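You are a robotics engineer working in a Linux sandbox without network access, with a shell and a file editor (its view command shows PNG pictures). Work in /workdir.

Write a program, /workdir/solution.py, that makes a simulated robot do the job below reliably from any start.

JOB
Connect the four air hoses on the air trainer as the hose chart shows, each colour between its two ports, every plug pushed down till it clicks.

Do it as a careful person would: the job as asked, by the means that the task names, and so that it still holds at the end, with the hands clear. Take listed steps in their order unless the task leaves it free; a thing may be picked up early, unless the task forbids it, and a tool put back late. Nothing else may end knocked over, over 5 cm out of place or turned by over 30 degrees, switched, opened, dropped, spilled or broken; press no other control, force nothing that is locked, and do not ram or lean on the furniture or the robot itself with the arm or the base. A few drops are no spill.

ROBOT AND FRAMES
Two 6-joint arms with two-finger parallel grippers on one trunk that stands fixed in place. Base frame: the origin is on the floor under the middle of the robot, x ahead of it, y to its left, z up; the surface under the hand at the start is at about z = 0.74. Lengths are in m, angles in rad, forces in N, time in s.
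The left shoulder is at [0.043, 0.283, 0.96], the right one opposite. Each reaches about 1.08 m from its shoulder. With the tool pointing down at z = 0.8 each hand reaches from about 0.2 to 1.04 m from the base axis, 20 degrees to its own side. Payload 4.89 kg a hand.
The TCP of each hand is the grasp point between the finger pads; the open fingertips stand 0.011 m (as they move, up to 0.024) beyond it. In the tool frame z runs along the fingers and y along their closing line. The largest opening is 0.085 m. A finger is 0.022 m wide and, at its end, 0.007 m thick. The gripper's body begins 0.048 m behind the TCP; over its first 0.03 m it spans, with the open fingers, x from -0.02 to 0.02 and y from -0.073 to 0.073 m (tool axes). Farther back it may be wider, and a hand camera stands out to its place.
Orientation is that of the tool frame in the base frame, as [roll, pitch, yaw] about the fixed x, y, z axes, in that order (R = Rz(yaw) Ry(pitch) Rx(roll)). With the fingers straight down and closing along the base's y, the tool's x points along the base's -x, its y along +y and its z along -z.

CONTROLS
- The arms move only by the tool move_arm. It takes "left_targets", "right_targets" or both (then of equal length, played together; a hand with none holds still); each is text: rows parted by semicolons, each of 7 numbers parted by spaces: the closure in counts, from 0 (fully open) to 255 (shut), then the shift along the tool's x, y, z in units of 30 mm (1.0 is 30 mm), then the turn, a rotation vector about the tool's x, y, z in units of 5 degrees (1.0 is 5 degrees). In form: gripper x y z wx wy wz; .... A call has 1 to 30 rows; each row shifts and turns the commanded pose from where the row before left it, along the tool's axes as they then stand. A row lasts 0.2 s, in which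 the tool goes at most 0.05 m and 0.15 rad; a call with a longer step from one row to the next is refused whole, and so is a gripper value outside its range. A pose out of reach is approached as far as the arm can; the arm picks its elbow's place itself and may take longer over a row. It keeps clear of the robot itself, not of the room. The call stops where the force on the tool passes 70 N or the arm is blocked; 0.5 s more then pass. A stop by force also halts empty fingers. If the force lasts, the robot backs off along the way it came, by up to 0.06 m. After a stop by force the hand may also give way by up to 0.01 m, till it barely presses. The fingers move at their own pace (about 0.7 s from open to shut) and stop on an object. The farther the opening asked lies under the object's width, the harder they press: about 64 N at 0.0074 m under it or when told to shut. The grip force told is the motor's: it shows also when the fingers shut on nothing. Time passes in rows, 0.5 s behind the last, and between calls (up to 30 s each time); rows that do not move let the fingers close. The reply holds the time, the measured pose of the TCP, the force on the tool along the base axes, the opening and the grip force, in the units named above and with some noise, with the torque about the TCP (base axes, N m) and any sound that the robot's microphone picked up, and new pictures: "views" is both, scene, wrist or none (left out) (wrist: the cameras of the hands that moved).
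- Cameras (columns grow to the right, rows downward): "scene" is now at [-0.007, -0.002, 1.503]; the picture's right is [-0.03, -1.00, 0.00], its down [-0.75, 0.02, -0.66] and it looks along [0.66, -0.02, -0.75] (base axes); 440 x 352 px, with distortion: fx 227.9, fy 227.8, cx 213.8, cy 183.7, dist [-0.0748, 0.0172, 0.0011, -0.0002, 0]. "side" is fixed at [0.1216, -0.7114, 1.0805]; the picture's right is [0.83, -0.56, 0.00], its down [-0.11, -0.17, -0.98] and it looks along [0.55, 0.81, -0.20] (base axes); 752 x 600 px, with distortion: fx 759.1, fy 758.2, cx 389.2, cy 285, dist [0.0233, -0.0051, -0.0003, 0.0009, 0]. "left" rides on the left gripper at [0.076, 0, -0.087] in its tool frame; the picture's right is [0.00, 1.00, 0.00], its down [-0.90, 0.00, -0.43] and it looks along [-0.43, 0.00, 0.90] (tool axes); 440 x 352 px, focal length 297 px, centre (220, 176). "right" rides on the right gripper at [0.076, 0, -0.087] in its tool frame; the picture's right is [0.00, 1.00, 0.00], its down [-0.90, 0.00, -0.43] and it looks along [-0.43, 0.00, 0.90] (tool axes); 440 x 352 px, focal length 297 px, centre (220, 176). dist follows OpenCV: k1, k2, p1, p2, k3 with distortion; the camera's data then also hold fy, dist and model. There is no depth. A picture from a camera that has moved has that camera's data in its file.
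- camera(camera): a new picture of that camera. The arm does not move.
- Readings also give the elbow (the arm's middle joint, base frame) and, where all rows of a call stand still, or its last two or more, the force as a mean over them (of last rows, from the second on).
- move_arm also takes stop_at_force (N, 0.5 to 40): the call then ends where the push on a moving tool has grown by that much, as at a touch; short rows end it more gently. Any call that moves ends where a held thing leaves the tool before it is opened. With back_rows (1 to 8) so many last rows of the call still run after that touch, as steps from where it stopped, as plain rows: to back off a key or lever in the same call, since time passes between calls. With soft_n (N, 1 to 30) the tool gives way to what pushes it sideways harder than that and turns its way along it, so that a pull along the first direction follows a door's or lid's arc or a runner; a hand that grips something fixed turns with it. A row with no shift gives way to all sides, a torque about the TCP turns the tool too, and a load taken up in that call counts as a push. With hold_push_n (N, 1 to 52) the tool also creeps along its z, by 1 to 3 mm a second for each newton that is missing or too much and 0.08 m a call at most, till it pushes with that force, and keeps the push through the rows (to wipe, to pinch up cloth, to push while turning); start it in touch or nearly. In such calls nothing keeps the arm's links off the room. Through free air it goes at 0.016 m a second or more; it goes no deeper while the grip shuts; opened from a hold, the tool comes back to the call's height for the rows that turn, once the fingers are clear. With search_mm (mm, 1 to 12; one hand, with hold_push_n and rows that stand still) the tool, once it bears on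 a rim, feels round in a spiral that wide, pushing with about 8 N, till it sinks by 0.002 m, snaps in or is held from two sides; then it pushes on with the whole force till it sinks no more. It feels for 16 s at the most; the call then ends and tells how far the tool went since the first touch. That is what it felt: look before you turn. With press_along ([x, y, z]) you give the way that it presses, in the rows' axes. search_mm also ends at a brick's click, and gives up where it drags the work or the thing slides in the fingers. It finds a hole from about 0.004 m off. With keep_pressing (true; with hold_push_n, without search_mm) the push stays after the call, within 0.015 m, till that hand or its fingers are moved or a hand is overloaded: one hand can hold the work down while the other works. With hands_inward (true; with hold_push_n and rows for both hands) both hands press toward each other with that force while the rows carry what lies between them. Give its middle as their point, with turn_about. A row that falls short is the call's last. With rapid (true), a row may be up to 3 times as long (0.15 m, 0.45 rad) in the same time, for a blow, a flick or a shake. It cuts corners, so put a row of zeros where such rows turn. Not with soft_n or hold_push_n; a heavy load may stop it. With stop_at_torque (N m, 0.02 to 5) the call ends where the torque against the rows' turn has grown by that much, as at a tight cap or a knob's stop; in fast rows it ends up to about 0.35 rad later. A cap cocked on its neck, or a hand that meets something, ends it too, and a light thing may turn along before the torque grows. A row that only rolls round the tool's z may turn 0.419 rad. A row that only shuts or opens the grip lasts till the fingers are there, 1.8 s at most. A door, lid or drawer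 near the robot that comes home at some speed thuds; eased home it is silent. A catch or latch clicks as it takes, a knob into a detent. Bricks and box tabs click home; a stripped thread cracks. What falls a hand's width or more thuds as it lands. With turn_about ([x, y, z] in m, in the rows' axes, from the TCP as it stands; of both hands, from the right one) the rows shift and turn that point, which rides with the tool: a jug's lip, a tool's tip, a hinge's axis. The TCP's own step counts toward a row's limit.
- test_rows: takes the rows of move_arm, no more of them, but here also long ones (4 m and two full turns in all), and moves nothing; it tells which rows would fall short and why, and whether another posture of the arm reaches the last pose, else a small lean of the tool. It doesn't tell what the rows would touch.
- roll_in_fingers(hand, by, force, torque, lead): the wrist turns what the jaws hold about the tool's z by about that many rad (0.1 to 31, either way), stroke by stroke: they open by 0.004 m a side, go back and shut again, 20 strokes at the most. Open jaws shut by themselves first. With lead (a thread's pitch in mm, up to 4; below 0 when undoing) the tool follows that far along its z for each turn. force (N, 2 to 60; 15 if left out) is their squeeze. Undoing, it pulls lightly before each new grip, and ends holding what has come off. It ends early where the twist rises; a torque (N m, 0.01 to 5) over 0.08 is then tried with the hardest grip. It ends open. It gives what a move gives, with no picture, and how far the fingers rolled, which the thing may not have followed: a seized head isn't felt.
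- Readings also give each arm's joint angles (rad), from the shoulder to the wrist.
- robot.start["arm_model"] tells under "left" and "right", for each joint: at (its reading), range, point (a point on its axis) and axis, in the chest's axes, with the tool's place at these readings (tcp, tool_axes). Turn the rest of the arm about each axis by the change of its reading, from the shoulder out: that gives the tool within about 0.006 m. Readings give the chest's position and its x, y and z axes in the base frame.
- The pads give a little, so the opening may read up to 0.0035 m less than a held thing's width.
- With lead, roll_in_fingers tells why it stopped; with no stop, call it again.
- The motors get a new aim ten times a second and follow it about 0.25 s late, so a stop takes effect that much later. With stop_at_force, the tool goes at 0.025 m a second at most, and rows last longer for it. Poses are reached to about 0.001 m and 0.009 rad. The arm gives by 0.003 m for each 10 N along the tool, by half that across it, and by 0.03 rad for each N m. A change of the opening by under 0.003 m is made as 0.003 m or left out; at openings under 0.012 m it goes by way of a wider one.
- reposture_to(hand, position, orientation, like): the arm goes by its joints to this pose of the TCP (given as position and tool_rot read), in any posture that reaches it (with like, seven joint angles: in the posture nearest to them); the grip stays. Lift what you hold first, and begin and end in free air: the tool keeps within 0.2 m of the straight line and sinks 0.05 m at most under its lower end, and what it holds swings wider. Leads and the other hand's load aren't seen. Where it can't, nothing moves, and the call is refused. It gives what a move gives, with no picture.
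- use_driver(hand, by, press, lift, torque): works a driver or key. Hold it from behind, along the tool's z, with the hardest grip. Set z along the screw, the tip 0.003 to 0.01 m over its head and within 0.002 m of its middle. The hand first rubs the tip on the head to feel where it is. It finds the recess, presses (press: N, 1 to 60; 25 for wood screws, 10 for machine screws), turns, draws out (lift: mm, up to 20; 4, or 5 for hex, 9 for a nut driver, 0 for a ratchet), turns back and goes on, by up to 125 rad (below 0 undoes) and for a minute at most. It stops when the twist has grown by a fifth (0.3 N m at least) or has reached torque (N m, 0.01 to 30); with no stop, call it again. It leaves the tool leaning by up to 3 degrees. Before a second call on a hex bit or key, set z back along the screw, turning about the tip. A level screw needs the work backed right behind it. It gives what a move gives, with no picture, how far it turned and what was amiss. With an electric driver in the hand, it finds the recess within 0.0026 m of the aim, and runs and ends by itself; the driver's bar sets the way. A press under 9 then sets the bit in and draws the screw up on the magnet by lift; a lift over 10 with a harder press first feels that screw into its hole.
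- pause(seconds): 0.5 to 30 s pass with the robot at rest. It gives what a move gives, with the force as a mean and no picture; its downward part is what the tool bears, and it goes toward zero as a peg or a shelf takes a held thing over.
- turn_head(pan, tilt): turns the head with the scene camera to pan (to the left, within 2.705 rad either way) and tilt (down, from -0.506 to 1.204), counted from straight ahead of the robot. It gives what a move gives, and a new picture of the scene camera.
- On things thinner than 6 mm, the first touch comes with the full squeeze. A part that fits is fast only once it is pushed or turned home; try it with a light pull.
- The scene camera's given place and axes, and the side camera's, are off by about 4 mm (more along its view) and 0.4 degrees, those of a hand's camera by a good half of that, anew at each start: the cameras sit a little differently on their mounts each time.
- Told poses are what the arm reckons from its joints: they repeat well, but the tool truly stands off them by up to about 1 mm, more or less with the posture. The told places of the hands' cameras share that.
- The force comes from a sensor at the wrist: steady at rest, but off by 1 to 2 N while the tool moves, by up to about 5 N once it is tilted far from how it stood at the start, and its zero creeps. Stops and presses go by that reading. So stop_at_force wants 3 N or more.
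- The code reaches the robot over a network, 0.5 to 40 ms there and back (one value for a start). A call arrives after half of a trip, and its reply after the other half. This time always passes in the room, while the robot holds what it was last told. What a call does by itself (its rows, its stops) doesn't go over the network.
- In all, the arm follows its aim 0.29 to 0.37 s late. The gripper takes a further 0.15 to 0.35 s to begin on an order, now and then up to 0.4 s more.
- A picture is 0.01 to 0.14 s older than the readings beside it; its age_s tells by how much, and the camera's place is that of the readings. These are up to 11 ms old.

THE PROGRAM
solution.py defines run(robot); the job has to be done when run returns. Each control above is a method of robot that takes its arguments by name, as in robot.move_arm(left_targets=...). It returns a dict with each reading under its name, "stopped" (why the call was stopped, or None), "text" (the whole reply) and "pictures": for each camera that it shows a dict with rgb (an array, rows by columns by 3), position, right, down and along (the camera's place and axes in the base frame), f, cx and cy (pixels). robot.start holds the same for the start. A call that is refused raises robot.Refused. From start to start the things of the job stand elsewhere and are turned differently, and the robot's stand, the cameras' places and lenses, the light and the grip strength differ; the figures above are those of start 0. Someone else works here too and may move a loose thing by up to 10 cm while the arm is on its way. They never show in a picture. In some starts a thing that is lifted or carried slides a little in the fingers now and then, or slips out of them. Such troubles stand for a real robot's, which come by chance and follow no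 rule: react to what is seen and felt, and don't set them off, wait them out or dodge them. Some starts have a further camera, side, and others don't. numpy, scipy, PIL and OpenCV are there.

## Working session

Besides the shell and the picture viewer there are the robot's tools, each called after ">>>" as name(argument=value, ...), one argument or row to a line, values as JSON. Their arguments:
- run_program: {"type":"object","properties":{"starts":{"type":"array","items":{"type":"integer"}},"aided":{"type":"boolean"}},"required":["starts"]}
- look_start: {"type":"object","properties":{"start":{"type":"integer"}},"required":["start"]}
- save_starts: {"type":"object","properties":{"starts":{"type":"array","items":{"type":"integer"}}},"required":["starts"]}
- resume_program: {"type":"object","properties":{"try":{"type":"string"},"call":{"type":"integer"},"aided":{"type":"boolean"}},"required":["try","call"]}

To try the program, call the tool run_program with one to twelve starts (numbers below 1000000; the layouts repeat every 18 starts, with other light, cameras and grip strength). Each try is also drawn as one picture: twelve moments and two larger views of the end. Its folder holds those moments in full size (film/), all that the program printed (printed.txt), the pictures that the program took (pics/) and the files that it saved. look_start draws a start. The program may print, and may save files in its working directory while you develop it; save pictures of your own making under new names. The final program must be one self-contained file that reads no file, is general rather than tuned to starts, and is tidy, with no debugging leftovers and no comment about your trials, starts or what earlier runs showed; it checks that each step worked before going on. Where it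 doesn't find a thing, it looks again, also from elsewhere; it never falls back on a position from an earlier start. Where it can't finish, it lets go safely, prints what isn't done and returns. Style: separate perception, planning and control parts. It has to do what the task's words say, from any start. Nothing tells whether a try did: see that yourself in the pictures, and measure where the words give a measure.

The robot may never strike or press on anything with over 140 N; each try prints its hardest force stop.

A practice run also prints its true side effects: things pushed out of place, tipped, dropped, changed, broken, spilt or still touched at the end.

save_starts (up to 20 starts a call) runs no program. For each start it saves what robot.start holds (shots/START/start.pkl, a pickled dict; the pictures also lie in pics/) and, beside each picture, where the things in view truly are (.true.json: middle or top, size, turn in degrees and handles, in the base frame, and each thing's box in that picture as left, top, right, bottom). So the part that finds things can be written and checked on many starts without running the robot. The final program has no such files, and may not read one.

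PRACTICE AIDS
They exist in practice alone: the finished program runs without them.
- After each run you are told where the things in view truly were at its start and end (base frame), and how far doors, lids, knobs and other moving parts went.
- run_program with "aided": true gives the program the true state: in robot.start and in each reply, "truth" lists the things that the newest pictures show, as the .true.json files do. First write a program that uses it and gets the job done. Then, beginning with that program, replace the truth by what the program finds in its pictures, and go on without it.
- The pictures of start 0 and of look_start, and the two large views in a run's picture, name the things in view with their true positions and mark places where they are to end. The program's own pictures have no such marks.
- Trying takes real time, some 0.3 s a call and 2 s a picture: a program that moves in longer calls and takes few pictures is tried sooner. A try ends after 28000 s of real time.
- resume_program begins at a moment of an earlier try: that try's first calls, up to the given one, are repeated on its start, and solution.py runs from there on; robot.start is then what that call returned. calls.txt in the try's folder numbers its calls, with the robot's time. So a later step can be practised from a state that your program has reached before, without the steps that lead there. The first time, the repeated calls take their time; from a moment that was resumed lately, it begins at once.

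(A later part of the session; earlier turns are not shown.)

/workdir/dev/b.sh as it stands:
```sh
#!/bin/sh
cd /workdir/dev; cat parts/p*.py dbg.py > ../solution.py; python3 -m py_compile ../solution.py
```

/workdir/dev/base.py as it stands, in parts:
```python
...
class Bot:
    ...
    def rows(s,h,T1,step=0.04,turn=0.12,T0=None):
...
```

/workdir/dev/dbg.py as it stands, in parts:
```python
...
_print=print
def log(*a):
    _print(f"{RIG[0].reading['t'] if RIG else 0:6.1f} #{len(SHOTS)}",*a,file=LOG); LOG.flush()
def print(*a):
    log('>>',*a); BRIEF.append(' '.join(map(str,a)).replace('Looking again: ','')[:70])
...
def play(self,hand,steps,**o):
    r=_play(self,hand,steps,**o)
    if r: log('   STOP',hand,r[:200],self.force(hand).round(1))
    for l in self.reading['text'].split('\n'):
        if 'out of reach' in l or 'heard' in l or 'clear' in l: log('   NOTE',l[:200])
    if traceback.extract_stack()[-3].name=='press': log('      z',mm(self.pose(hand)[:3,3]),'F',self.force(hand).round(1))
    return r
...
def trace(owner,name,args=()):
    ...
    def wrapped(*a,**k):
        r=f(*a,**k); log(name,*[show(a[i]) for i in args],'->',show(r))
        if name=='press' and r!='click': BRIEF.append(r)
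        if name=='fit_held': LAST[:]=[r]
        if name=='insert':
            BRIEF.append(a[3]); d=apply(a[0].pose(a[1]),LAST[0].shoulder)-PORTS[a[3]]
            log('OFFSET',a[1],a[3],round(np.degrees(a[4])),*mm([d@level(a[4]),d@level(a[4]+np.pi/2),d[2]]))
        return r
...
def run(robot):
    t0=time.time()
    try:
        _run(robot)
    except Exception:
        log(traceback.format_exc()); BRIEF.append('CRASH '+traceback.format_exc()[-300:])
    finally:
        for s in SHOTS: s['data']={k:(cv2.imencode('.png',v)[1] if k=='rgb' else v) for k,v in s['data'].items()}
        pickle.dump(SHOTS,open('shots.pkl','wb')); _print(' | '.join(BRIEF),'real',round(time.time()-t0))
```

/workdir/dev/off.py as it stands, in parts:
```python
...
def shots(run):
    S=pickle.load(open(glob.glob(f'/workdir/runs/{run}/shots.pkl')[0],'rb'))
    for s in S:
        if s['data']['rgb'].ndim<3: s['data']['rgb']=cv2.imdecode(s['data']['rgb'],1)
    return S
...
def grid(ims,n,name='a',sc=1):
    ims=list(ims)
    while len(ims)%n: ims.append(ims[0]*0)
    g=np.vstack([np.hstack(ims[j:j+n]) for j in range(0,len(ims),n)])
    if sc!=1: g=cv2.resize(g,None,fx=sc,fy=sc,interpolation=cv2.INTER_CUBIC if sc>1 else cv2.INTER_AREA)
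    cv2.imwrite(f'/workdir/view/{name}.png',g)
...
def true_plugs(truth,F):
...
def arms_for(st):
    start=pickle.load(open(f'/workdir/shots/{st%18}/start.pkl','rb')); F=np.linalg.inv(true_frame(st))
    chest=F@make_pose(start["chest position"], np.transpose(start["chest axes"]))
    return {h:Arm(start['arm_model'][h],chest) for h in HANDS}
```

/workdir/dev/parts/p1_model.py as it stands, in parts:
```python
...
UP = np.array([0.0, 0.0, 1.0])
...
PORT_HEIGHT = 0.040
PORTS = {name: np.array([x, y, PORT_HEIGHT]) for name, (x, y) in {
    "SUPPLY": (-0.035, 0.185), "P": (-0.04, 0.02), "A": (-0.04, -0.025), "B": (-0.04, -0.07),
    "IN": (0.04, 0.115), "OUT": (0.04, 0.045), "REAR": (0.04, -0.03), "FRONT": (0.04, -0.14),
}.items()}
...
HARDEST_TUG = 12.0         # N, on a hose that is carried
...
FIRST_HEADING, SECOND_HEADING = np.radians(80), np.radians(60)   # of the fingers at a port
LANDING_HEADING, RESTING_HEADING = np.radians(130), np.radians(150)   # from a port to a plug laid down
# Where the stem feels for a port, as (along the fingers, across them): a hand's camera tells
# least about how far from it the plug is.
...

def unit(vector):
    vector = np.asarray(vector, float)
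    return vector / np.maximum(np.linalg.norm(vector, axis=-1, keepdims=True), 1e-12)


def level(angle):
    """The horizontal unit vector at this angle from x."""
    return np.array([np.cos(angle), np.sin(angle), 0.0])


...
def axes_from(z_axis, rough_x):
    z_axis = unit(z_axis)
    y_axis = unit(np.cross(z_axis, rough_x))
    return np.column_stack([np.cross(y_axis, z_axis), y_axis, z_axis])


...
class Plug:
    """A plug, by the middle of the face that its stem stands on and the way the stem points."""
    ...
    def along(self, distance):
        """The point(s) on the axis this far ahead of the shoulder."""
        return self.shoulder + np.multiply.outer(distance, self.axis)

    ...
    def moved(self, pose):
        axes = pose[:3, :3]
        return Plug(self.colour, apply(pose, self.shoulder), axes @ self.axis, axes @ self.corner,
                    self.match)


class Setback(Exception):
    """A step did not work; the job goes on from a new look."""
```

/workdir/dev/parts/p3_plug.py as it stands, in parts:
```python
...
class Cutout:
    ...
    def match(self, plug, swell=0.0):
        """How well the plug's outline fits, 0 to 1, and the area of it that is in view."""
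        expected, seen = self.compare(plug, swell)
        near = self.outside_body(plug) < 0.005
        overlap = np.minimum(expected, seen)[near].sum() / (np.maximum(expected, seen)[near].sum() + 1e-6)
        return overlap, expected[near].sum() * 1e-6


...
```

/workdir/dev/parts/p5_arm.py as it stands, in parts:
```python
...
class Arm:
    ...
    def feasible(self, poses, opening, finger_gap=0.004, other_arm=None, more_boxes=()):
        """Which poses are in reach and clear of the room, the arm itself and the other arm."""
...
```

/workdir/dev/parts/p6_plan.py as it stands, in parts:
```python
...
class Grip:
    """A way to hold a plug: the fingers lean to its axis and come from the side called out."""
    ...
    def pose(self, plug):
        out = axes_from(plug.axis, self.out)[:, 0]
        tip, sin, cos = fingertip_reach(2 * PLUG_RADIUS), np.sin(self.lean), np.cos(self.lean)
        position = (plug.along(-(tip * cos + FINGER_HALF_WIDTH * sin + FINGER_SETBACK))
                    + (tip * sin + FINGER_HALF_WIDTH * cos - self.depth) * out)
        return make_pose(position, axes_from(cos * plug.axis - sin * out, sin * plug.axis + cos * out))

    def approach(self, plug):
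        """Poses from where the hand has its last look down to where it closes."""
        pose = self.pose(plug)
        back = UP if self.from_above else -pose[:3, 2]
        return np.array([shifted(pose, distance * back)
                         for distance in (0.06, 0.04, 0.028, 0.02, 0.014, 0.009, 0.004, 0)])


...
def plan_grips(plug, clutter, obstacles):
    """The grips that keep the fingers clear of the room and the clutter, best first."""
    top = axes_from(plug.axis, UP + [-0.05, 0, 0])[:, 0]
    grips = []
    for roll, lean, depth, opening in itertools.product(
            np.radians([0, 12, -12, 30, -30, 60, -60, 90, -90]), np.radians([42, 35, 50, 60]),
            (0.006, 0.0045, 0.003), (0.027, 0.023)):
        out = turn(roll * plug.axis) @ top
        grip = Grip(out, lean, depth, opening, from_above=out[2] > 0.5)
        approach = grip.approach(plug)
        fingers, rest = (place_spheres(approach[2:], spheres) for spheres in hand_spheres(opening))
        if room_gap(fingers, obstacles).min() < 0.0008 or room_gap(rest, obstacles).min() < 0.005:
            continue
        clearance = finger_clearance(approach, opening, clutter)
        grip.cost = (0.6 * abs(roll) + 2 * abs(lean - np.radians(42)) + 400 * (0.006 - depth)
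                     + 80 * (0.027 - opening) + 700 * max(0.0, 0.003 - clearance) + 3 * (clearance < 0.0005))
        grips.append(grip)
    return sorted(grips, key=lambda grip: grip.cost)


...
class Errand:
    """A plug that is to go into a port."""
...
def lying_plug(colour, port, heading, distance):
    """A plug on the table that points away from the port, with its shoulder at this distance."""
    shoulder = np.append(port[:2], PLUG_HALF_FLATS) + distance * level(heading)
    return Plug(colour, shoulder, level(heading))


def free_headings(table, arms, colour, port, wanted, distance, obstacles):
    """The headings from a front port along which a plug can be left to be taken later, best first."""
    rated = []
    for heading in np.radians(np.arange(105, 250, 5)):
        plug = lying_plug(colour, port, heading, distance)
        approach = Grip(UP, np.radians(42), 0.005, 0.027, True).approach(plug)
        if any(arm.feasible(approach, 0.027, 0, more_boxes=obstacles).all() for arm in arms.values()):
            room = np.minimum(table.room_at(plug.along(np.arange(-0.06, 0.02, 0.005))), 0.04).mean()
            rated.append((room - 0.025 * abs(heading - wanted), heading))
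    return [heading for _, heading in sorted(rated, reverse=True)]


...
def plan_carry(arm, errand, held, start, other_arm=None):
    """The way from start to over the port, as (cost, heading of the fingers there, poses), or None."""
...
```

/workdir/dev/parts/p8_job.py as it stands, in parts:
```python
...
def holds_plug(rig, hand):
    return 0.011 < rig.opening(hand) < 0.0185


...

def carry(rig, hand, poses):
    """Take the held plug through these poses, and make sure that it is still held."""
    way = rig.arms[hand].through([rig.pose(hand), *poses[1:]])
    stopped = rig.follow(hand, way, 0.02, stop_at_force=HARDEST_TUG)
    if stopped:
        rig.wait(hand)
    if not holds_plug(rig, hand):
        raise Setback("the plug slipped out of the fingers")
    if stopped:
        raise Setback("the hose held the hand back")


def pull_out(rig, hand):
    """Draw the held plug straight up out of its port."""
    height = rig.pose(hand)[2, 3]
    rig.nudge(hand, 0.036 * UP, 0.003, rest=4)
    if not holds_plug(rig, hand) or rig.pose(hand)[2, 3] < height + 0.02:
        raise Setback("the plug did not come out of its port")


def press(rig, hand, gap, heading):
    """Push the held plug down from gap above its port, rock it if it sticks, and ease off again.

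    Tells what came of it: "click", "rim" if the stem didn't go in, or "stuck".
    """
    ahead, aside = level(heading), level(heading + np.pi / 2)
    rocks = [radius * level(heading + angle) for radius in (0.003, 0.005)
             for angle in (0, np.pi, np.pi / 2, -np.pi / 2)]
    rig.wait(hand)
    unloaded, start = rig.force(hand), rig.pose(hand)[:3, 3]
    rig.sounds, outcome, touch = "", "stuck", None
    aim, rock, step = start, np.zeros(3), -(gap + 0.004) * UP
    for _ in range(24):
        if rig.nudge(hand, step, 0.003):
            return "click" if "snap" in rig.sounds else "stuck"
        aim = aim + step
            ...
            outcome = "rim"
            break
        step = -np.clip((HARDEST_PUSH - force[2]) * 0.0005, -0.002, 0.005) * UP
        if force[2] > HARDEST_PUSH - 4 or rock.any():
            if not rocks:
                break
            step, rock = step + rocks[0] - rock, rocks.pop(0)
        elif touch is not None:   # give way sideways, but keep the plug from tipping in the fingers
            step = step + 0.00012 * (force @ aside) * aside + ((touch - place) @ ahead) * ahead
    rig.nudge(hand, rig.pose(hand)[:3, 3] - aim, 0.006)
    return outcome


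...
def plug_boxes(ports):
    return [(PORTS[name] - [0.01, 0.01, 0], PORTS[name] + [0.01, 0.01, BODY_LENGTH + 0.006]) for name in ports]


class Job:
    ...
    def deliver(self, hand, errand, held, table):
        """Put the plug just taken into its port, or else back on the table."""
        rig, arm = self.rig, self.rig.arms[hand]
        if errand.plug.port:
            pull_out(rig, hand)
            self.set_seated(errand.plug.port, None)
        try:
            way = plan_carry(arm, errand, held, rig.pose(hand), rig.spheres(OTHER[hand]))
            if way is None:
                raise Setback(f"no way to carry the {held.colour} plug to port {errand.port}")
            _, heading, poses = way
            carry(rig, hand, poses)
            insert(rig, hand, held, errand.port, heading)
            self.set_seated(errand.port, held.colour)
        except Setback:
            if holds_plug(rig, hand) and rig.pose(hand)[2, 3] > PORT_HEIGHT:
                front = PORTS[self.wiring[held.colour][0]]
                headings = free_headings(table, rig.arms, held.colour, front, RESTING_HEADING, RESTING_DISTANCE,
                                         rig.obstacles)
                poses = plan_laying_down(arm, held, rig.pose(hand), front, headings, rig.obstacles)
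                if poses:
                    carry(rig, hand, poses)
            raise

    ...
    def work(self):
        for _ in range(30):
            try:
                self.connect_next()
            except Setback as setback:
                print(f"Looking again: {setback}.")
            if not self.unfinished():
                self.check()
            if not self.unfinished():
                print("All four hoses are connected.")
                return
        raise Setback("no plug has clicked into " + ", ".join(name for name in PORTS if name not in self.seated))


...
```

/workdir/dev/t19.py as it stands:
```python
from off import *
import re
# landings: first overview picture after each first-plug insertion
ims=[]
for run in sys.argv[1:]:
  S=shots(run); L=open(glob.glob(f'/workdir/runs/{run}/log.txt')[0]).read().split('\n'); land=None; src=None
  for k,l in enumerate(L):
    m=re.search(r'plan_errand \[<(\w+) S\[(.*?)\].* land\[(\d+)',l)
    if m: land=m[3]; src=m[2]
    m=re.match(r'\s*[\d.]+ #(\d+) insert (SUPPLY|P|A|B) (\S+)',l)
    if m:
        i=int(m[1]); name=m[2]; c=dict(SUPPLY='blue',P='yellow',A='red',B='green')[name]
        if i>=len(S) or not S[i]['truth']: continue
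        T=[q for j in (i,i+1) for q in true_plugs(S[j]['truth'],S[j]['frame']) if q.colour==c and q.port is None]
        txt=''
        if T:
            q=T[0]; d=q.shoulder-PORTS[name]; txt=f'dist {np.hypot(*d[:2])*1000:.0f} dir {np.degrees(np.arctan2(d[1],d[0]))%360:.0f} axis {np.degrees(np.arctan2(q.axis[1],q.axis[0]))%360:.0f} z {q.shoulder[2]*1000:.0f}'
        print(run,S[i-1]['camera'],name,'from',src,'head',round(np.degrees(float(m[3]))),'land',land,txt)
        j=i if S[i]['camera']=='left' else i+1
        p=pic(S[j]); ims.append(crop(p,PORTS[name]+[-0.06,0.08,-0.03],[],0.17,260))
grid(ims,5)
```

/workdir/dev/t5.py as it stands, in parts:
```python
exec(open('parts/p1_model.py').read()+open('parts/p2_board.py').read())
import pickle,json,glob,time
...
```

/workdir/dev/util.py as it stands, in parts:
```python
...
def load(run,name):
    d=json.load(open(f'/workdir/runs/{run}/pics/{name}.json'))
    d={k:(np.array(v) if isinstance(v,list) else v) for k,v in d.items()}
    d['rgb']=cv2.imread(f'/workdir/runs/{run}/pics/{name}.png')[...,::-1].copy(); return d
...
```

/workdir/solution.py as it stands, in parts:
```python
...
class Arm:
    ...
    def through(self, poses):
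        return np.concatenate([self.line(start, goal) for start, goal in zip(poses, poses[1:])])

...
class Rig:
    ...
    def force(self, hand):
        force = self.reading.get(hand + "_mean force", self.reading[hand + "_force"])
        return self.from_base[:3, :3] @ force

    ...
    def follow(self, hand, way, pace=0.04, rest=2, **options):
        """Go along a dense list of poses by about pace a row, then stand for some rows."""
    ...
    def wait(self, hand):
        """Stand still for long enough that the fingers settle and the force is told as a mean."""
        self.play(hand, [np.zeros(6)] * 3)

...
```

```bash
cd /workdir/runs; grep -h OFFSET 011_*/log.txt | awk '{printf "%s %s %s: %s %s %s | ", substr($4,1,1),$5,$6,$7,$8,$9} /FRONT/{print ""}'; grep -v '      z' 011_start3/log.txt | cut -c1-185 | sed -n '/insert P/,/insert OUT/p' | grep -v 'fit_held\|m0.00> to' | head -16; echo;  grep -v '      z' 011_start16/log.txt | cut -c1-185 | sed -n '/insert OUT/,/insert REAR/p' | grep -v 'press -> rim\|plan_errand\|choose'; grep STOP 011_*/log.txt | cut -c1-200
```

```text
r SUPPLY 80: 1.4 -0.1 1.0 | l IN 60: 0.1 -0.2 0.6 | r P 80: 0.8 0.3 0.9 | l OUT 60: 0.1 -0.4 1.2 | r A 80: 1.2 0.0 0.6 | l REAR 60: -0.4 -0.3 -1.2 | l B 80: 0.5 0.3 0.3 | l FRONT 60: -0.5 0.3 1.1 | 
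r SUPPLY 80: 4.0 0.2 -0.3 | l IN 60: 0.1 0.7 0.9 | r P 80: 0.9 0.2 0.4 | r OUT 20: 3.0 0.1 1.8 | r A 70: 4.5 0.2 -2.7 | r A 80: 0.8 -0.0 -0.2 | r REAR 60: 0.5 0.0 0.4 | r B 80: 1.4 -0.1 0.0 | r FRONT 60: 0.5 0.2 0.6 | 
r SUPPLY 80: 0.1 0.7 1.0 | l IN 60: 0.3 0.4 0.5 | r P 80: 0.1 0.5 0.3 | l P 80: 0.5 0.0 -0.3 | l OUT 60: -0.8 0.3 1.2 | r A 80: 0.1 0.3 0.7 | r A 80: -0.5 -0.1 0.7 | l REAR 60: -0.0 0.4 0.5 | r B 80: 0.6 0.5 0.8 | r FRONT 60: 0.4 -0.5 1.2 | 
r SUPPLY 80: 1.8 0.6 0.4 | l IN 60: -0.3 1.2 1.3 | r P 80: 0.7 -0.2 0.6 | l P 80: 2.0 -0.1 0.3 | l OUT 60: 2.1 -0.2 0.7 | r A 80: 2.0 -0.1 0.7 | l REAR 60: 0.5 -0.0 0.2 | r B 80: 0.7 -0.7 0.6 | r FRONT 60: 0.2 -0.6 0.8 | 
r SUPPLY 80: 0.8 -0.9 1.2 | l IN 60: 0.6 -1.0 0.3 | r P 80: -0.4 -0.6 1.1 | l OUT 30: 0.3 -0.4 -0.1 | r A 70: 0.4 -0.2 0.8 | l REAR 60: -0.5 0.3 0.1 | r B 80: 0.5 -0.4 0.7 | r FRONT 60: 0.9 -0.3 0.2 | 
r SUPPLY 80: 0.8 1.1 0.8 | l IN 20: 2.2 -0.1 0.1 | r P 80: 0.7 0.5 1.2 | r P 80: -0.6 -0.2 -0.3 | l OUT 60: 1.8 -0.7 0.8 | r A 80: 1.0 -0.1 1.2 | l REAR 60: 1.5 -0.9 -0.3 | r B 80: 0.4 0.1 1.3 | r FRONT 60: 3.1 -0.5 0.2 | 
 342.7 #31 insert P 1.396 -> None
 342.7 #31 OFFSET right P 80 0.7 -0.2 0.6
 353.4 #33 plan_errand [<yellow S[-170.   204.     8.3] a[-0.95  0.3   0.  ] m0.92> to OUT land[]] -> [left 8.8 <grip out[-0.   -0.01  1.  ] lean60 d6.0 o27 c0.6>]
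 353.4 #33 choose -> (<yellow S[-170.   204.     8.3] a[-0.95  0.3   0.  ] m0.92>, left)
 363.9 #35 plan_errand [<yellow S[-169.4  204.8    7.4] a[-0.95  0.31 -0.  ] m0.91> to OUT land[]] -> [left 8.8 <grip out[-0.   -0.01  1.  ] lean60 d6.0 o27 c0.6>]
 374.3 #37 take left <yellow S[-169.4  204.8    7.4] a[-0.95  0.31 -0.  ] m0.91> <grip out[-0.   -0.01  1.  ] lean60 d6.0 o27 c0.6> -> <yellow S[11.4  0.  30. ] a[0.87 0.   0.5 ] m0.93>
 378.3 #37 >> Looking again: no way to carry the yellow plug to port OUT.
 384.1 #39 plan_errand [<yellow S[-170.3  203.2    8.3] a[-0.96  0.29 -0.  ] m0.92> to OUT land[]] -> [left 8.8 <grip out[-0.   -0.01  1.  ] lean60 d6.0 o27 c0.6>]
 384.1 #39 choose -> (<yellow S[-170.3  203.2    8.3] a[-0.96  0.29 -0.  ] m0.92>, left)
 394.8 #41 plan_errand [<yellow S[-169.7  204.     7.2] a[-0.96  0.29  0.  ] m0.90> to OUT land[]] -> [left 8.8 <grip out[-0.   -0.01  1.  ] lean60 d6.0 o27 c0.6>]
 405.2 #43 take left <yellow S[-169.7  204.     7.2] a[-0.96  0.29  0.  ] m0.90> <grip out[-0.   -0.01  1.  ] lean60 d6.0 o27 c0.6> -> <yellow S[11.7  0.  30.2] a[0.87 0.   0.5 ] m0.93>
 409.2 #43 >> Looking again: no way to carry the yellow plug to port OUT.
 415.1 #45 plan_errand [<yellow S[-170.4  203.5    8.3] a[-0.96  0.28  0.  ] m0.91> to OUT land[]] -> [left 8.8 <grip out[-0.   -0.01  1.  ] lean60 d6.0 o27 c0.6>]
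 415.1 #45 choose -> (<yellow S[-170.4  203.5    8.3] a[-0.96  0.28  0.  ] m0.91>, left)
 425.9 #47 plan_errand [<yellow S[-170.4  204.6    7.7] a[-0.95  0.3   0.  ] m0.92> to OUT land[]] -> [left 8.8 <grip out[-0.   -0.01  1.  ] lean60 d6.0 o27 c0.6>]
 436.3 #49 take left <yellow S[-170.4  204.6    7.7] a[-0.95  0.3   0.  ] m0.92> <grip out[-0.   -0.01  1.  ] lean60 d6.0 o27 c0.6> -> <yellow S[11.4  0.  30.2] a[0.87 0.   0.5 ] m0.92>

 387.2 #38 insert OUT 0.349 -> None
 387.2 #38 OFFSET right OUT 20 3.0 0.1 1.8
 418.6 #44 fit_held -> <red S[ 4.7  0.  35.1] a[0.67 0.   0.74] m0.82>
 418.6 #44 take right <red S[-123.1 -160.6    7.1] a[-0.02 -1.    0.  ] m0.92> <grip out[-0.05  0.    1.  ] lean42 d4.5 o27 c0.6> -> <red S[ 4.7  0.  35.1] a[0.67 0.   0.74] m0.82>
 455.2 #45 fit_held -> <red S[ 4.7  0.  35.1] a[ 0.67 -0.    0.74] m0.74>
 541.5 #45 press -> stuck
 545.4 #45 pull_out right -> None
 578.2 #45 >> Looking again: the red plug did not click into port A.
 623.1 #51 fit_held -> <red S[ 8.7  0.  32.7] a[ 0.77 -0.    0.64] m0.94>
 623.1 #51 take right <red S[-171.3   86.3   10.1] a[-0.99 -0.13 -0.11] m0.92> <grip out[-0.08 -0.21  0.97] lean50 d6.0 o27 c0.4> -> <red S[ 8.7  0.  32.7] a[ 0.77 -0.    0.64] m0.94>
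 654.5 #52 fit_held -> <red S[ 9.3 -0.  33.2] a[0.77 0.   0.64] m0.60>
 750.5 #52 >> Looking again: the red plug did not click into port A.
 786.5 #58 fit_held -> <red S[ 7.7  0.  33.2] a[0.76 0.   0.65] m0.93>
 786.5 #58 take right <red S[-144.2  137.2    8.4] a[-0.9   0.43 -0.  ] m0.90> <grip out[-0.01 -0.02  1.  ] lean50 d6.0 o27 c0.3> -> <red S[ 7.7  0.  33.2] a[0.76 0.   0.65] m0.93>
 791.1 #58 >> Looking again: no way to carry the red plug to port A.
 826.5 #64 fit_held -> <red S[11.  -0.  30.2] a[ 0.87 -0.    0.5 ] m0.92>
 826.5 #64 take right <red S[-144.1  137.8    8.5] a[-0.91  0.41 -0.01] m0.91> <grip out[-0.02 -0.02  1.  ] lean60 d6.0 o27 c0.6> -> <red S[11.  -0.  30.2] a[ 0.87 -0.    0.5 ] m0.92>
 860.5 #65 fit_held -> <red S[11.6 -0.  30.6] a[ 0.87 -0.    0.5 ] m0.73>
 934.4 #65    NOTE heard: snap
 936.8 #65 press -> click
 936.8 #65 insert A 1.222 -> None
 936.8 #65 OFFSET right A 70 4.5 0.2 -2.7
 970.9 #71 fit_held -> <red S[ 5.7 -0.  33.7] a[ 0.67 -0.    0.74] m0.93>
 970.9 #71 take right <red S[-40.3 -24.1  41.8] a[-0.09 -0.03 -1.  ] m0.84> <grip out[-0.98 -0.19  0.09] lean42 d6.0 o27 c0.0> -> <red S[ 5.7 -0.  33.7] a[ 0.67 -0.    0.74] m0.93>
 975.0 #71    NOTE heard: pop
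 975.0 #71 pull_out right -> None
1008.1 #72 fit_held -> <red S[ 5.7  0.  33.7] a[0.67 0.   0.74] m0.67>
1017.5 #72    NOTE heard: snap
1019.0 #72 press -> click
1019.0 #72 insert A 1.396 -> None
1019.0 #72 OFFSET right A 80 0.8 -0.0 -0.2
1041.0 #76 >> Looking again: the fingers have little room at the red plug.
1071.9 #81    STOP left stopped in row 2 (left hand): the force on the tool passed its limit at 70 N (the readings are from after the stop); the commanded pose is now the measured one [
1071.9 #82 fit_held -> None
1076.1 #82 >> Looking again: the fingers did not close cleanly on the red plug.
1104.4 #88 fit_held -> <red S[ 8.9 -0.  32.9] a[ 0.76 -0.    0.65] m0.83>
1104.4 #88 take right <red S[-148.9   67.5    7.1] a[-0.62 -0.78 -0.02] m0.92> <grip out[-0.04  0.01  1.  ] lean50 d6.0 o27 c0.3> -> <red S[ 8.9 -0.  32.9] a[ 0.76 -0.    0.65] m0.83>
1123.6 #89 fit_held -> <red S[ 9.1  0.  33. ] a[ 0.76 -0.    0.65] m0.83>
1134.5 #89    NOTE heard: snap
1136.2 #89 press -> click
1136.2 #89 insert REAR 1.047 -> None
011_start1/log.txt: 336.6 #41    STOP left stopped in row 1 (left hand): the held thing left the tool; the commanded pose is now the measured one [-3.2  0.  -1.9]
011_start16/log.txt:1071.9 #81    STOP left stopped in row 2 (left hand): the force on the tool passed its limit at 70 N (the readings are from after the stop); the commanded pose is now the measured 
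011_start9/log.txt: 743.0 #88    STOP right stopped in row 16 (right hand): the force on the tool changed by as much as was asked; the commanded pose now lies on the row's line, as far along as the to
```

```bash
cd /workdir/dev; grep -A3 -B4 'passed its limit' ../runs/011_start16/log.txt | cut -c1-330; sed -n '/455.2 #45/,/578.2/p' ../runs/011_start16/log.txt | awk '/ z /{gsub(/[\[\]]/," "); printf "(%s %s %s|%s %s %s) ",$4,$5,$6,$8,$9,$10} /press/{print $NF}' | cut -c1-700; cat > t20.py <<'E'
from off import *
S=shots(sys.argv[1]); ims=[]
for i in map(int,sys.argv[2:]):
    im=cv2.cvtColor(np.ascontiguousarray(S[i]['data']['rgb']),cv2.COLOR_RGB2BGR); cv2.putText(im,str(i),(5,25),0,0.8,(255,0,255),2); ims.append(im)
grid(ims,3)
E
python3 t20.py 011_start16 43 44 51 64 80 81
```

```text
1048.1 #78 plan_errand [<red S[-173.7   60.5    8.8] a[-0.75 -0.66 -0.02] m0.84> to REAR land[]] -> [left 9.8 <grip out[-0.03  0.01  1.  ] lean42 d6.0 o23 c8.8>]
1048.1 #78 plan_errand [<red S[-40. -25.  40.] a[-0. -0. -1.] m0.00> to A land[140. 135.]] -> [right 1.0 <grip out[-1.  0.  0.] lean42 d6.0 o27 c0.0>]
1048.1 #78 choose -> (<red S[-173.7   60.5    8.8] a[-0.75 -0.66 -0.02] m0.84>, left)
1059.2 #80 plan_errand [<red S[-173.7   58.7    8.3] a[-0.72 -0.69 -0.09] m0.92> to REAR land[]] -> [left 2.8 <grip out[ 0.05 -0.19  0.98] lean35 d3.0 o27 c1.8>]
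1071.9 #81    STOP left stopped in row 2 (left hand): the force on the tool passed its limit at 70 N (the readings are from after the stop); the commanded pose is now the measured one [-2.   0.3  3.1]
1071.9 #82 fit_held -> None
1076.1 #82 >> Looking again: the fingers did not close cleanly on the red plug.
1082.4 #84 plan_errand [<red S[-149.    68.3    8. ] a[-0.63 -0.77 -0.01] m0.86> to REAR land[]] -> [right 1.4 <grip out[-0.03  0.02  1.  ] lean50 d6.0 o27 c0.3>]
(-42.3 -45.1 83.4|0.1 0.6 0.2) (-42.4 -45.2 80.4|-1.7 0.4 8.9) (-42.5 -45.4 80.3|-3.6 0. 19.4) (-42.4 -45.2 80.5|0.1 1.2 1.8) rim
(-42.8 -42.9 83.3|0.2 0.2 -0.3) (-42.9 -43.1 79.9|-1.6 0.2 7.8) (-43. -43.3 79.8|-4.1 -0.5 18.2) (-42.9 -44.2 80.|0. 1.6 1.9) rim
(-43.1 -45.9 83.2|-0.1 0.8 -0.) (-43.1 -46.9 80.1|-1.3 0.2 8.2) (-42.9 -47.1 80.|-2.8 -0. 16.8) (-43.1 -47.8 80.4|0.2 1.5 1.6) rim
(-42.3 -40.5 83.3|0. 0.3 -0.1) (-42.4 -40.5 79.4|-1.3 0.5 5.8) (-42.5 -40.7 79.3|-3.8 -0.1 16.3) (-42.5 -40.5 79.5|0.1 1.1 1.2) rim
(-44.3 -49.2 83.2|-0. 0.9 -0.2) (-43.9 -49.2 80.1|-1.6 0.4 8.7) (-43.7 -49.4 80.|-3.7 -0.1 19.1) (-43.5 -49.2 80.2|0.1 1.3 1.7) rim
(-45.6 -44.6 83.3|-0.1 -0.1 -0.3) (-45.4 -44.6 80.3|-1.8 0.2 8.4) (-45.4 -44.9 80.1|-4.1 -0.5 18.6) (-45.4 -44.7 80.3|0.1 1.1 1.6) rim
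(-41.4 -44.9 83.2|-0.4 0.5 -0.2) (-41.2 -45.1 80.2|-1.9 0.1 8.3) (-41.2 -45.4 80.|-3.8 -0.4 18.6) (-41.6 -46.4 80.2|-0.1 1.3 1.7) rim
(-41.9 -37.8 84.|0.1 0.2 -0.5) (-42.6 -37.7 78.1|-2.4 0.8 2.7) (-42.6 -38. 76.8|-3.2 -0. 11.2) (-42.5 -38.7 75.4|-4.5 -0.2 18.4) (-42.7 -38.7 75.3|-4.8 -3.9 29.7) (-42.7 -38.6 75.|-7.3 -5.8 40.2) (-42.8 -38.5 74.6|-6.1 -5.7 48.8) (-42.5 -38.4 74.4|-8.5 -13.2 53.1) (-42.5 -38.5 74.2|-2. 1. 49.) (-43. -38.4 74.1|1.1 -4.8 51.4) (-41.8 -37.8 71.1|-13.8 -6.5 51.) (-42.3 -37.1 69.6|-8.9 -15.2 43.2) (-42.8 -38.7 65.2|1. 6. 42.3) (-43. -38.5 65.3|9.2 -5.5 51.5) (-42.4 -38.6 65.3|-22.8 -5.3 55.9) (-42.3 -38.3 65.6|-0.6 0.9 3.6) stuck
(-43.9 -50.6 83.6|-0.1 0.8 -0.1) (-44.1 -51.5 76.8|0.3 0.5 0.2) (-44.1 -51.8 72.1|0.1 0.6 1.7) (-44. -52. 72.|-2.2 0.1 13.4) (-43.9 -52.3 71.8|-4.4 0.3 24.2) (-43.8 -52.4 72.1|0.3 2.4 4.) rim
```

View /workdir/view/a.png

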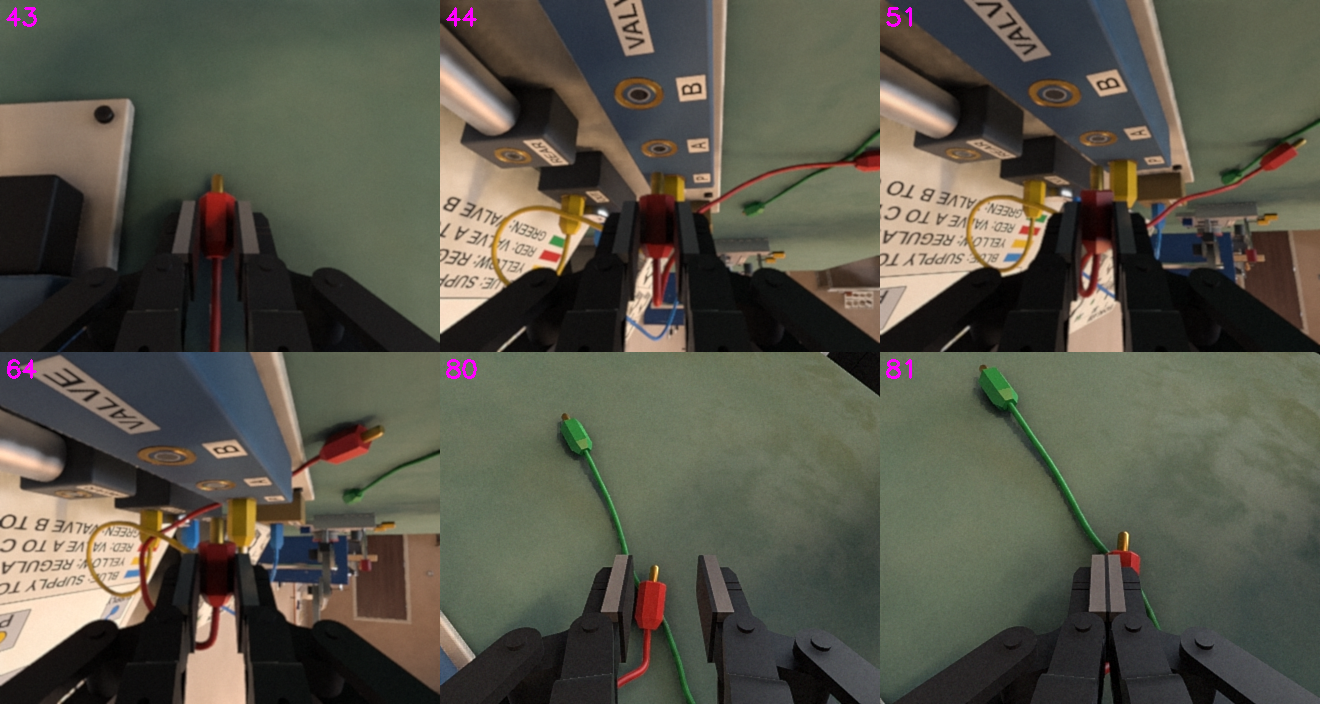

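```bash
cd /workdir/dev; cat > t21.py <<'E'
from off import *
import re,os
# true vs believed in-hand pose: after take and at hover
for run in sorted(glob.glob('/workdir/runs/'+sys.argv[1])):
  run=os.path.basename(run); S=shots(run); out=[]
  L=open(f'/workdir/runs/{run}/log.txt').read().split('\n')
  for k,l in enumerate(L):
    m=re.match(r'\s*[\d.]+ #(\d+) fit_held -> <(\w+) S\[(.*?)\] a\[(.*?)\] m(.*?)>',l)
    if not m: continue
    i=int(m[1])-1; s=S[i]; q=Plug(m[2],np.array(m[3].split(),float)/1000,unit(np.array(m[4].split(),float)))
    T=[t for t in true_plugs(s['truth'],s['tools'][s['camera']]) if t.colour==q.colour and np.linalg.norm(t.middle-q.middle)<0.02]
    if not T: out.append('?'); continue
    t=T[0]; f=axes_from(q.axis,[0,0,1])[:,0]
    d=(t.along(-0.0085)-q.along(-0.0085))*1000; tilt=np.degrees(np.arcsin(t.axis@f))
    txt=f'{d@f:+.1f}/{d@q.axis:+.1f}/{tilt:+.0f}°'
    if 'insert' in s['tag']: out[-1]+=' > '+txt+' '+min(PORTS,key=lambda n:np.linalg.norm(PORTS[n]-q.moved(np.linalg.inv(s['frame'])@s['tools'][s['camera']]).shoulder))[:2]
    else:
        d=re.search(r'lean(\d+) d(\S+)',L[k+1]); out.append(f"{s['camera'][0]}{d[2] if d else ''} g{s['openings'][s['camera']]*1000:.1f} "+txt)
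  print(run,' | '.join(o for o in out if '>' in o))
E
python3 t21.py '01[01]_*'
```

```text
010_start0 l4.5 g16.6 -0.8/+0.4/+0° > -1.1/-0.0/-0° SU | l4.5 g17.0 -0.8/+0.5/-1° > -1.5/-0.6/-9° IN | l4.5 g16.6 +0.7/+0.3/+2° > +0.4/+0.0/+3° P | l6.0 g14.8 +0.4/-0.8/+3° > -0.3/+0.1/+0° P | l4.5 g16.6 -0.8/+1.2/-0° > -0.7/+0.5/-38° OU | l4.5 g16.6 +0.1/-0.0/+1° > -1.0/+0.2/-35° A | l3.0 g16.6 +0.2/+0.2/-1° > +0.4/+0.4/-4° RE | r6.0 g16.6 +0.0/+1.2/+0° > -0.9/+1.5/+0° B | r6.0 g17.0 -0.0/-0.8/-1° > -0.8/+0.9/+2° FR
010_start11 l4.5 g16.8 -2.0/-0.5/+1° > -2.2/-1.2/+0° SU | l6.0 g17.1 -2.3/-0.4/+0° > -2.0/-1.1/+3° IN | l6.0 g16.8 -0.9/-1.3/+1° > -0.3/-1.5/+4° P | l6.0 g15.9 +0.3/-2.2/+6° > -0.9/-0.7/-0° P | l4.5 g17.1 -2.2/+0.7/+0° > -2.5/+0.2/-40° OU | r6.0 g16.8 -1.2/-0.1/+2° > -0.9/-0.4/-37° A | r6.0 g17.1 -1.1/-1.2/+4° > -1.4/-0.3/+2° RE | r6.0 g16.8 -0.5/+0.7/-0° > +0.2/+0.3/+0° B | l6.0 g17.1 -1.9/+0.0/+0° > -2.9/-1.6/-4° FR
010_start4 r4.5 g16.8 -0.4/+0.5/-0° > +0.3/+1.5/-3° SU | l6.0 g16.8 -0.1/+1.9/+0° > -0.5/+1.2/-1° IN | r4.5 g16.8 -0.2/+0.6/+0° > -0.7/+1.4/-1° P | r6.0 g16.8 +0.0/+1.0/+0° > -1.3/+0.8/-49° OU | r4.5 g16.8 +0.4/+0.5/+0° > -0.2/+0.4/+0° A | r6.0 g16.8 +0.2/+1.4/+2° > -0.4/+1.4/-38° RE | r4.5 g16.8 +0.1/+1.2/+0° > -0.3/+1.7/+0° B | r6.0 g16.8 +0.8/+1.4/-0° > +0.0/+1.4/+0° FR
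011_start1 r4.5 g16.7 -0.4/+1.5/+0° > -0.6/+1.5/-0° SU | l6.0 g16.7 +0.1/+0.9/+0° > -0.3/+0.9/+1° IN | r4.5 g16.7 +0.0/+1.1/+1° > -1.1/+1.2/-0° P | l6.0 g16.7 +0.5/+1.3/+0° > +0.4/+0.9/-49° OU | r4.5 g16.7 +0.0/+1.1/+0° > -1.2/+1.0/-3° A | l4.5 g16.4 +0.0/+1.1/+2° > -0.2/-0.2/-24° RE | l4.5 g16.7 +0.7/+0.5/+2° > -0.0/+0.3/-0° B | l6.0 g16.1 +0.6/+0.6/-0° > +1.8/+0.8/+0° FR
011_start16 r4.5 g16.8 -1.7/-0.1/+1° > -3.1/-1.0/-4° SU | l6.0 g17.2 -1.0/+2.3/+0° > -0.9/-0.0/-3° IN | r4.5 g16.8 -0.9/-0.4/+0° > -1.7/-0.6/+0° P | r6.0 g16.8 -1.0/+0.4/-1° > -2.4/+1.3/-61° OU | r4.5 g16.8 -0.8/-0.3/+0° > -2.5/-0.4/-10° A | r6.0 g14.9 -0.5/+0.6/-7° > -1.1/+0.7/-12° A | r6.0 g17.2 -1.9/+0.4/-8° > -3.3/-0.2/-14° A | r6.0 g14.9 -1.1/-0.9/-13° > -1.0/-0.9/-1° A | r6.0 g16.8 -0.2/+0.3/-1° > -0.9/-0.4/-5° RE | r4.5 g16.8 -0.7/+0.2/+1° > -1.4/-0.4/-0° B | r6.0 g16.8 -0.8/+1.1/-0° > -0.8/-0.3/+1° FR
011_start2 r4.5 g16.8 -0.1/+1.6/+1° > -1.2/+1.1/-0° SU | l6.0 g17.1 -0.3/+0.8/+0° > -0.7/+0.2/+2° IN | r4.5 g16.8 +0.4/+1.8/+1° > -0.7/+0.4/-1° P | l6.0 g17.1 -1.1/-0.8/+4° > -1.6/-0.5/-0° P | l3.0 g16.5 -1.2/+1.9/+1° > -0.6/+1.5/-19° OU | r6.0 g16.8 +0.4/+1.2/-0° > -0.4/+0.6/-0° A | r6.0 g16.8 -0.2/-0.1/+2° > +0.0/+0.8/+3° A | l3.0 g16.8 -0.3/+1.8/+4° > -1.4/+0.4/-0° RE | r4.5 g16.8 +0.2/+1.5/+0° > +0.0/+0.9/+0° B | r6.0 g16.8 +0.3/+0.5/+0° > +0.1/+0.9/+3° FR
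011_start3 r6.0 g16.8 -0.9/-0.6/+0° > -1.3/-0.7/-0° SU | l6.0 g16.0 -0.6/+0.3/-0° > +0.4/-0.4/-3° IN | r6.0 g16.8 -0.1/-0.2/+2° > -0.6/-0.3/-0° P | l6.0 g16.8 -0.2/-1.7/+2° > -3.2/-1.2/+0° P | l4.5 g16.8 -0.8/-0.0/+0° > -2.0/+0.1/-12° OU | r6.0 g16.8 -0.8/+0.2/+0° > -1.3/-0.7/-0° A | l6.0 g16.5 -1.1/-0.5/-1° > -0.9/-0.7/-39° RE | r6.0 g16.8 -1.0/-0.4/+0° > -1.4/-0.4/+0° B | r6.0 g16.8 -0.1/+0.0/-1° > -0.0/-1.0/-0° FR
011_start7 r4.5 g16.7 +0.7/+1.5/+0° > -0.3/+1.4/+0° SU | l6.0 g16.7 -0.4/+0.5/+1° > -0.4/+0.7/+4° IN | r4.5 g16.7 +1.2/+0.7/+1° > -0.6/+0.9/-0° P | l3.0 g15.3 +0.1/-0.4/+1° > -0.2/+0.1/-46° OU | r4.5 g16.7 +0.8/+0.4/+0° > -0.1/+0.6/+0° A | l3.0 g15.3 +0.3/+0.2/-1° > +0.7/+0.4/-62° RE | r4.5 g16.7 +0.8/+1.1/+0° > -0.2/+1.1/+0° B | r6.0 g16.7 -0.2/-0.4/+4° > -1.7/+1.1/+1° FR
011_start9 r4.5 g16.8 -0.8/-0.3/-0° > -1.6/-0.6/-0° SU | l6.0 g16.8 -1.4/-0.1/-0° > -1.8/-0.9/-60° IN | r6.0 g16.8 -0.8/+0.0/+0° > -1.2/+0.2/+0° P | r6.0 g15.8 +1.5/-1.4/+2° > +0.3/-1.3/+1° P | l4.5 g16.8 -1.3/+0.1/+0° > -1.2/-0.1/-16° OU | r6.0 g16.8 -0.8/-0.0/+0° > -1.8/-0.6/+0° A | l6.0 g16.8 -1.6/-0.9/-0° > -1.2/-1.2/-62° RE | r6.0 g16.8 -0.4/-0.4/-0° > -1.2/+0.4/-0° B | r6.0 g15.8 -1.3/-1.3/+0° > -2.1/-1.1/-29° FR
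```

```bash
cd /workdir/dev; python3 t19.py $(cd ../runs; ls -d 011_*) | awk '{print substr($1,5),$2,$3,$(NF-10),"land",$(NF-8),"dist",$(NF-6),"dir",$(NF-4),"axis",$(NF-2)}' | awk '$8>50' | paste - - | column -t; cat > t22.py <<'E'
from off import *
W={'blue':['SUPPLY','IN'],'yellow':['P','OUT'],'red':['A','REAR'],'green':['B','FRONT']}
for st in (4,3,11,8):
    arms=arms_for(st); done=[]
    for c,(a,b) in W.items():
        done+=[a]; obs=plug_boxes(done); rows=[]
        for off in (10,35):
            row=''
            for d in range(110,251,10):
                q=lying_plug(c,PORTS[a],np.radians(d),0.22); q=Plug(c,q.shoulder,level(np.radians(d+off)))
                best=None
                for lean in (42,50):
                    g=Grip(UP,np.radians(lean),0.005,0.027,True); ap=g.approach(q); held=q.moved(np.linalg.inv(ap[-1]))
                    for h,arm in arms.items():
                        if arm.feasible(ap,0.027,0,more_boxes=obs).all():
                            r=plan_carry(arm,Errand(q,b,a,obs,[]),held,ap[-1])
                            if r:
                                k=abs(np.degrees(r[1])-60)/10+(lean>45)*0.1
                                if best is None or k<best[0]: best=(k,h[0] if lean==42 else h[0].upper())
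                row+=' ..' if best is None else f' {best[1]}{int(best[0]+0.01)}'
            rows.append(row)
        print(st,f'{a:6}',' |'.join(rows)); done+=[b]
E
python3 t22.py
```

```text
4 SUPPLY  l0 l0 l0 l0 l0 l0 l0 l0 l0 l0 l0 l0 l0 l0 .. | L3 l0 l0 l0 l0 l0 l0 l0 l0 l0 l0 r0 r0 r0 l0
4 P       .. .. l0 l0 l0 l0 l0 l0 l0 l0 l0 l0 l0 l0 R2 | .. .. .. l0 l0 l0 l0 l0 l0 l0 l0 l0 l0 l0 l0
4 A       .. r0 r0 r0 r0 r0 r0 r0 r0 r0 r0 r0 r0 r0 R1 | .. .. r0 r0 r0 r0 r0 r0 r0 r0 r0 r0 r0 r0 r0
4 B       .. .. R0 r0 r0 r0 r0 r0 r0 r0 r0 r0 r0 r0 r0 | R0 R0 R0 r0 r0 r0 r0 r0 r0 r0 r0 r0 r0 r0 r0
3 SUPPLY  l0 l0 l0 l0 l0 l0 l0 l0 l0 l0 l0 l0 l0 l0 .. | l0 l0 l0 l0 l0 l0 l0 l0 l0 l0 l0 l0 l0 l0 l0
3 P       .. .. l0 l0 l0 l0 l0 l0 l0 l0 l0 l0 l0 l0 R2 | .. .. .. l0 l0 l0 l0 l0 l0 l0 l0 l0 l0 l0 l0
3 A       .. l0 l0 l0 l0 l0 l0 l0 l0 l0 l0 l0 l0 l0 R1 | .. .. l0 l0 l0 l0 l0 l0 l0 l0 l0 l0 l0 l0 l0
3 B       .. .. R0 r0 r0 r0 r0 r0 r0 r0 r0 r0 r0 r0 r0 | R0 R0 R0 r0 r0 r0 r0 r0 r0 r0 r0 r0 r0 r0 r0
11 SUPPLY  l0 l0 l0 l0 l0 l0 l0 l0 l0 l0 l0 l0 l0 l0 .. | l0 l0 l0 l0 l0 l0 l0 l0 l0 l0 l0 l0 l0 l0 l0
11 P       .. .. l0 l0 l0 l0 l0 l0 l0 l0 l0 l0 l0 l0 R2 | .. .. .. l0 l0 l0 l0 l0 l0 l0 l0 l0 l0 l0 l0
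11 A       .. l1 l1 l1 l1 l1 l1 l1 l1 l1 r0 r0 r0 r0 R1 | .. .. l1 l1 l1 l1 l1 l1 l1 r0 r0 r0 r0 r0 r0
11 B       .. .. R0 r0 r0 r0 r0 r0 r0 r0 r0 r0 r0 r0 r0 | .. L3 L3 L3 L3 L3 R0 R0 r0 r0 r0 r0 r0 r0 r0
8 SUPPLY  l0 l0 l0 l0 l0 l0 l0 l0 l0 l0 l0 l0 l0 l0 .. | l0 l0 l0 l0 l0 l0 l0 l0 l0 l0 l0 l0 l0 l0 l0
8 P       .. .. l0 l0 l0 l0 l0 l0 l0 l0 l0 l0 l0 l0 L2 | .. .. .. l0 l0 l0 l0 l0 l0 l0 l0 l0 l0 l0 l0
8 A       .. l0 l0 l0 l0 l0 l0 l0 l0 l0 l0 l0 l0 l0 L1 | .. .. l0 l0 l0 l0 l0 l0 l0 l0 l0 l0 l0 l0 l0
8 B       .. .. R0 r0 r0 r0 r0 r0 r0 r0 r0 r0 r0 r0 r0 | L1 L1 L1 l1 l1 l1 R0 R0 r0 r0 r0 r0 r0 r0 r0bash: column: command not found
```

```bash
cd /workdir/dev; python3 t19.py $(cd ../runs; ls -d 011_*) | awk '{print substr($1,10),substr($2,1,1),$3,"L"$(NF-8),"d"$(NF-6),$(NF-4),"ax"$(NF-2)}' | paste - - - -; python3 - <<'E'
import pickle
s=pickle.load(open('/workdir/shots/0/start.pkl','rb')); print([k for k in s])
E
grep -h -i -m2 "mean" ../runs/00[3-9]*/printed.txt | cut -c1-250 | head -5
```

```text
1 r SUPPLY L130 d236 127 ax156	1 r P L155 d206 148 ax174	1 r A L120 d231 113 ax151	1 l B L130 d241 123 ax155
16 r SUPPLY L130 d246 127 ax155	16 r P L140 d215 134 ax171	16 r A L140 d86 143 ax229	16 r A L150 d160 148 ax218
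16 r B L130 d235 123 ax152	2 r SUPPLY L130 d227 123 ax158	2 r P L120 d244 118 ax139	2 l P L120 d250 128 ax117
2 r A L115 d257 114 ax122	2 r A L115 d252 122 ax111	2 r B L130 d244 124 ax142	3 r SUPPLY L130 d234 125 ax155
3 r P L130 d226 125 ax162	3 l P L130 d244 142 ax120	3 r A L130 d230 125 ax166	3 r B L130 d245 127 ax148
7 r SUPPLY L130 d239 126 ax155	7 r P L135 d213 130 ax167	7 r A L145 d202 136 ax164	7 r B L130 d237 120 ax153
9 r SUPPLY L130 d210 121 ax165	9 r P L130 d227 124 ax161	9 r P L140 d252 149 ax137	9 r A L130 d242 126 ax145
9 r B L120 d188 111 ax164			
['stopped', 'text', 't', 'left_position', 'left_tool_rot', 'left_force', 'left_moment', 'left_finger_gap', 'left_finger_force', 'left_joint angles', 'left_elbow', 'right_position', 'right_tool_rot', 'right_force', 'right_moment', 'right_finger_gap', 'right_finger_force', 'right_joint angles', 'right_elbow', 'chest position', 'chest axes', 'head pan, tilt', 'pictures', 'arm_model']
left_mean force: [-2.59, 3.28, 13.94]
right_mean force: [0.43, 0.14, 0.08]
```

```bash
cd /workdir/dev; python3 - <<'E'
p='parts/p1_model.py'; s=open(p).read()
s=s.replace('np.radians(130), np.radians(150)','np.radians(165), np.radians(205)')
a=s.index('# Where the stem feels'); b=s.index('def unit(')
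s=s[:a]+'''# Where the stem feels for a port, as (along the fingers, across them). A hand's camera tells
# least about how far from it the plug is, and the hose tends to tip the stem toward the hand.
SEARCH_PATTERN = 0.001 * np.array([(0.8, 0), (3, 0), (-1.4, 0), (5.2, 0), (1.5, 1.8), (1.5, -1.8),
                                   (7.4, 0), (-3.6, 0), (9.6, 0), (-5.8, 0)])


'''+s[b:]
open(p,'w').write(s)

p='parts/p6_plan.py'; s=open(p).read()
s=s.replace('np.arange(105, 250, 5)','np.arange(145, 231, 5)')
s=s.replace('''room - 0.025 * abs(heading - wanted)''','''room - 0.012 * abs(heading - wanted)''')
s=s.replace('''2 * abs(lean - np.radians(42)) + 400 * (0.006 - depth)
                     + 80 * (0.027 - opening) + 700''','''2 * abs(lean - np.radians(42)) + 3e5 * (0.006 - depth) ** 2
                     + 80 * (0.027 - opening) + 700''')
open(p,'w').write(s)

p='parts/p8_job.py'; s=open(p).read()
a=s.index('def carry('); b=s.index('def pull_out(')
s=s[:a]+'''def carry(rig, hand, poses):
    """Take the held plug through these poses; where its hose catches, take it back again."""
    start = rig.pose(hand)
    way = rig.arms[hand].through([start, *poses[1:]])
    stopped = rig.follow(hand, way, 0.02, stop_at_force=HARDEST_TUG)
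    if stopped:
        rig.wait(hand)
    if not holds_plug(rig, hand):
        raise Setback("the plug slipped out of the fingers")
    if stopped:
        reached = np.argmin(np.linalg.norm(way[:, :3, 3] - rig.pose(hand)[:3, 3], axis=1))
        rig.follow(hand, [*way[:reached][::-1], start], 0.02, stop_at_force=HARDEST_TUG)
        raise Setback("the hose held the hand back")


'''+s[b:]
s=s.replace('''def press(rig, hand, gap, heading):
    """Push the held plug down from gap above its port, rock it if it sticks, and ease off again.

''','''def press(rig, hand, gap, heading, righting):
    """Push the held plug down from gap above its port, rock it if it sticks, and ease off again.

    Once the stem is in, the hand moves along heading by righting, to set a tipped plug upright.
''')
s=s.replace('for angle in (0, np.pi, np.pi / 2, -np.pi / 2)]','for angle in (np.pi, 0, np.pi / 2, -np.pi / 2)]')
s=s.replace('''            step = step + 0.00012 * (force @ aside) * aside + ((touch - place) @ ahead) * ahead''','''            astray = (touch - place) @ ahead + righting * (force[2] > 13)
            step = step + 0.00012 * (force @ aside) * aside + np.clip(astray, -0.003, 0.003) * ahead''')
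s=s.replace('''press(rig, hand, gap, heading)
''','''press(rig, hand, gap, heading, 0.7 * (np.clip(forward, -0.001, 0.0025) - forward))
''')
s=s.replace("if holds_plug(rig, hand) and rig.pose(hand)[2, 3] > PORT_HEIGHT:","if holds_plug(rig, hand):")
s=s.replace("for _ in range(30):","for _ in range(40):")
open(p,'w').write(s)
p='dbg.py'; s=open(p).read()
s=s.replace("'F',self.force(hand).round(1))","'F',self.force(hand).round(1),'M',(self.from_base[:3,:3]@self.reading[hand+'_moment']).round(3))")
s=s.replace("        if name=='press' and r!='click': BRIEF.append(r)","        if name=='press' and r!='click': BRIEF.append(r[0])")
s=s.replace("_print(' | '.join(BRIEF),","_print('|'.join(BRIEF).replace('r|','r'),")
open(p,'w').write(s)
E
sh b.sh; grep -n "righting" ../solution.py
```

```text
1371:def press(rig, hand, gap, heading, righting):
1374:    Once the stem is in, the hand moves along heading by righting, to set a tipped plug upright.
1403:            astray = (touch - place) @ ahead + righting * (force[2] > 13)
```

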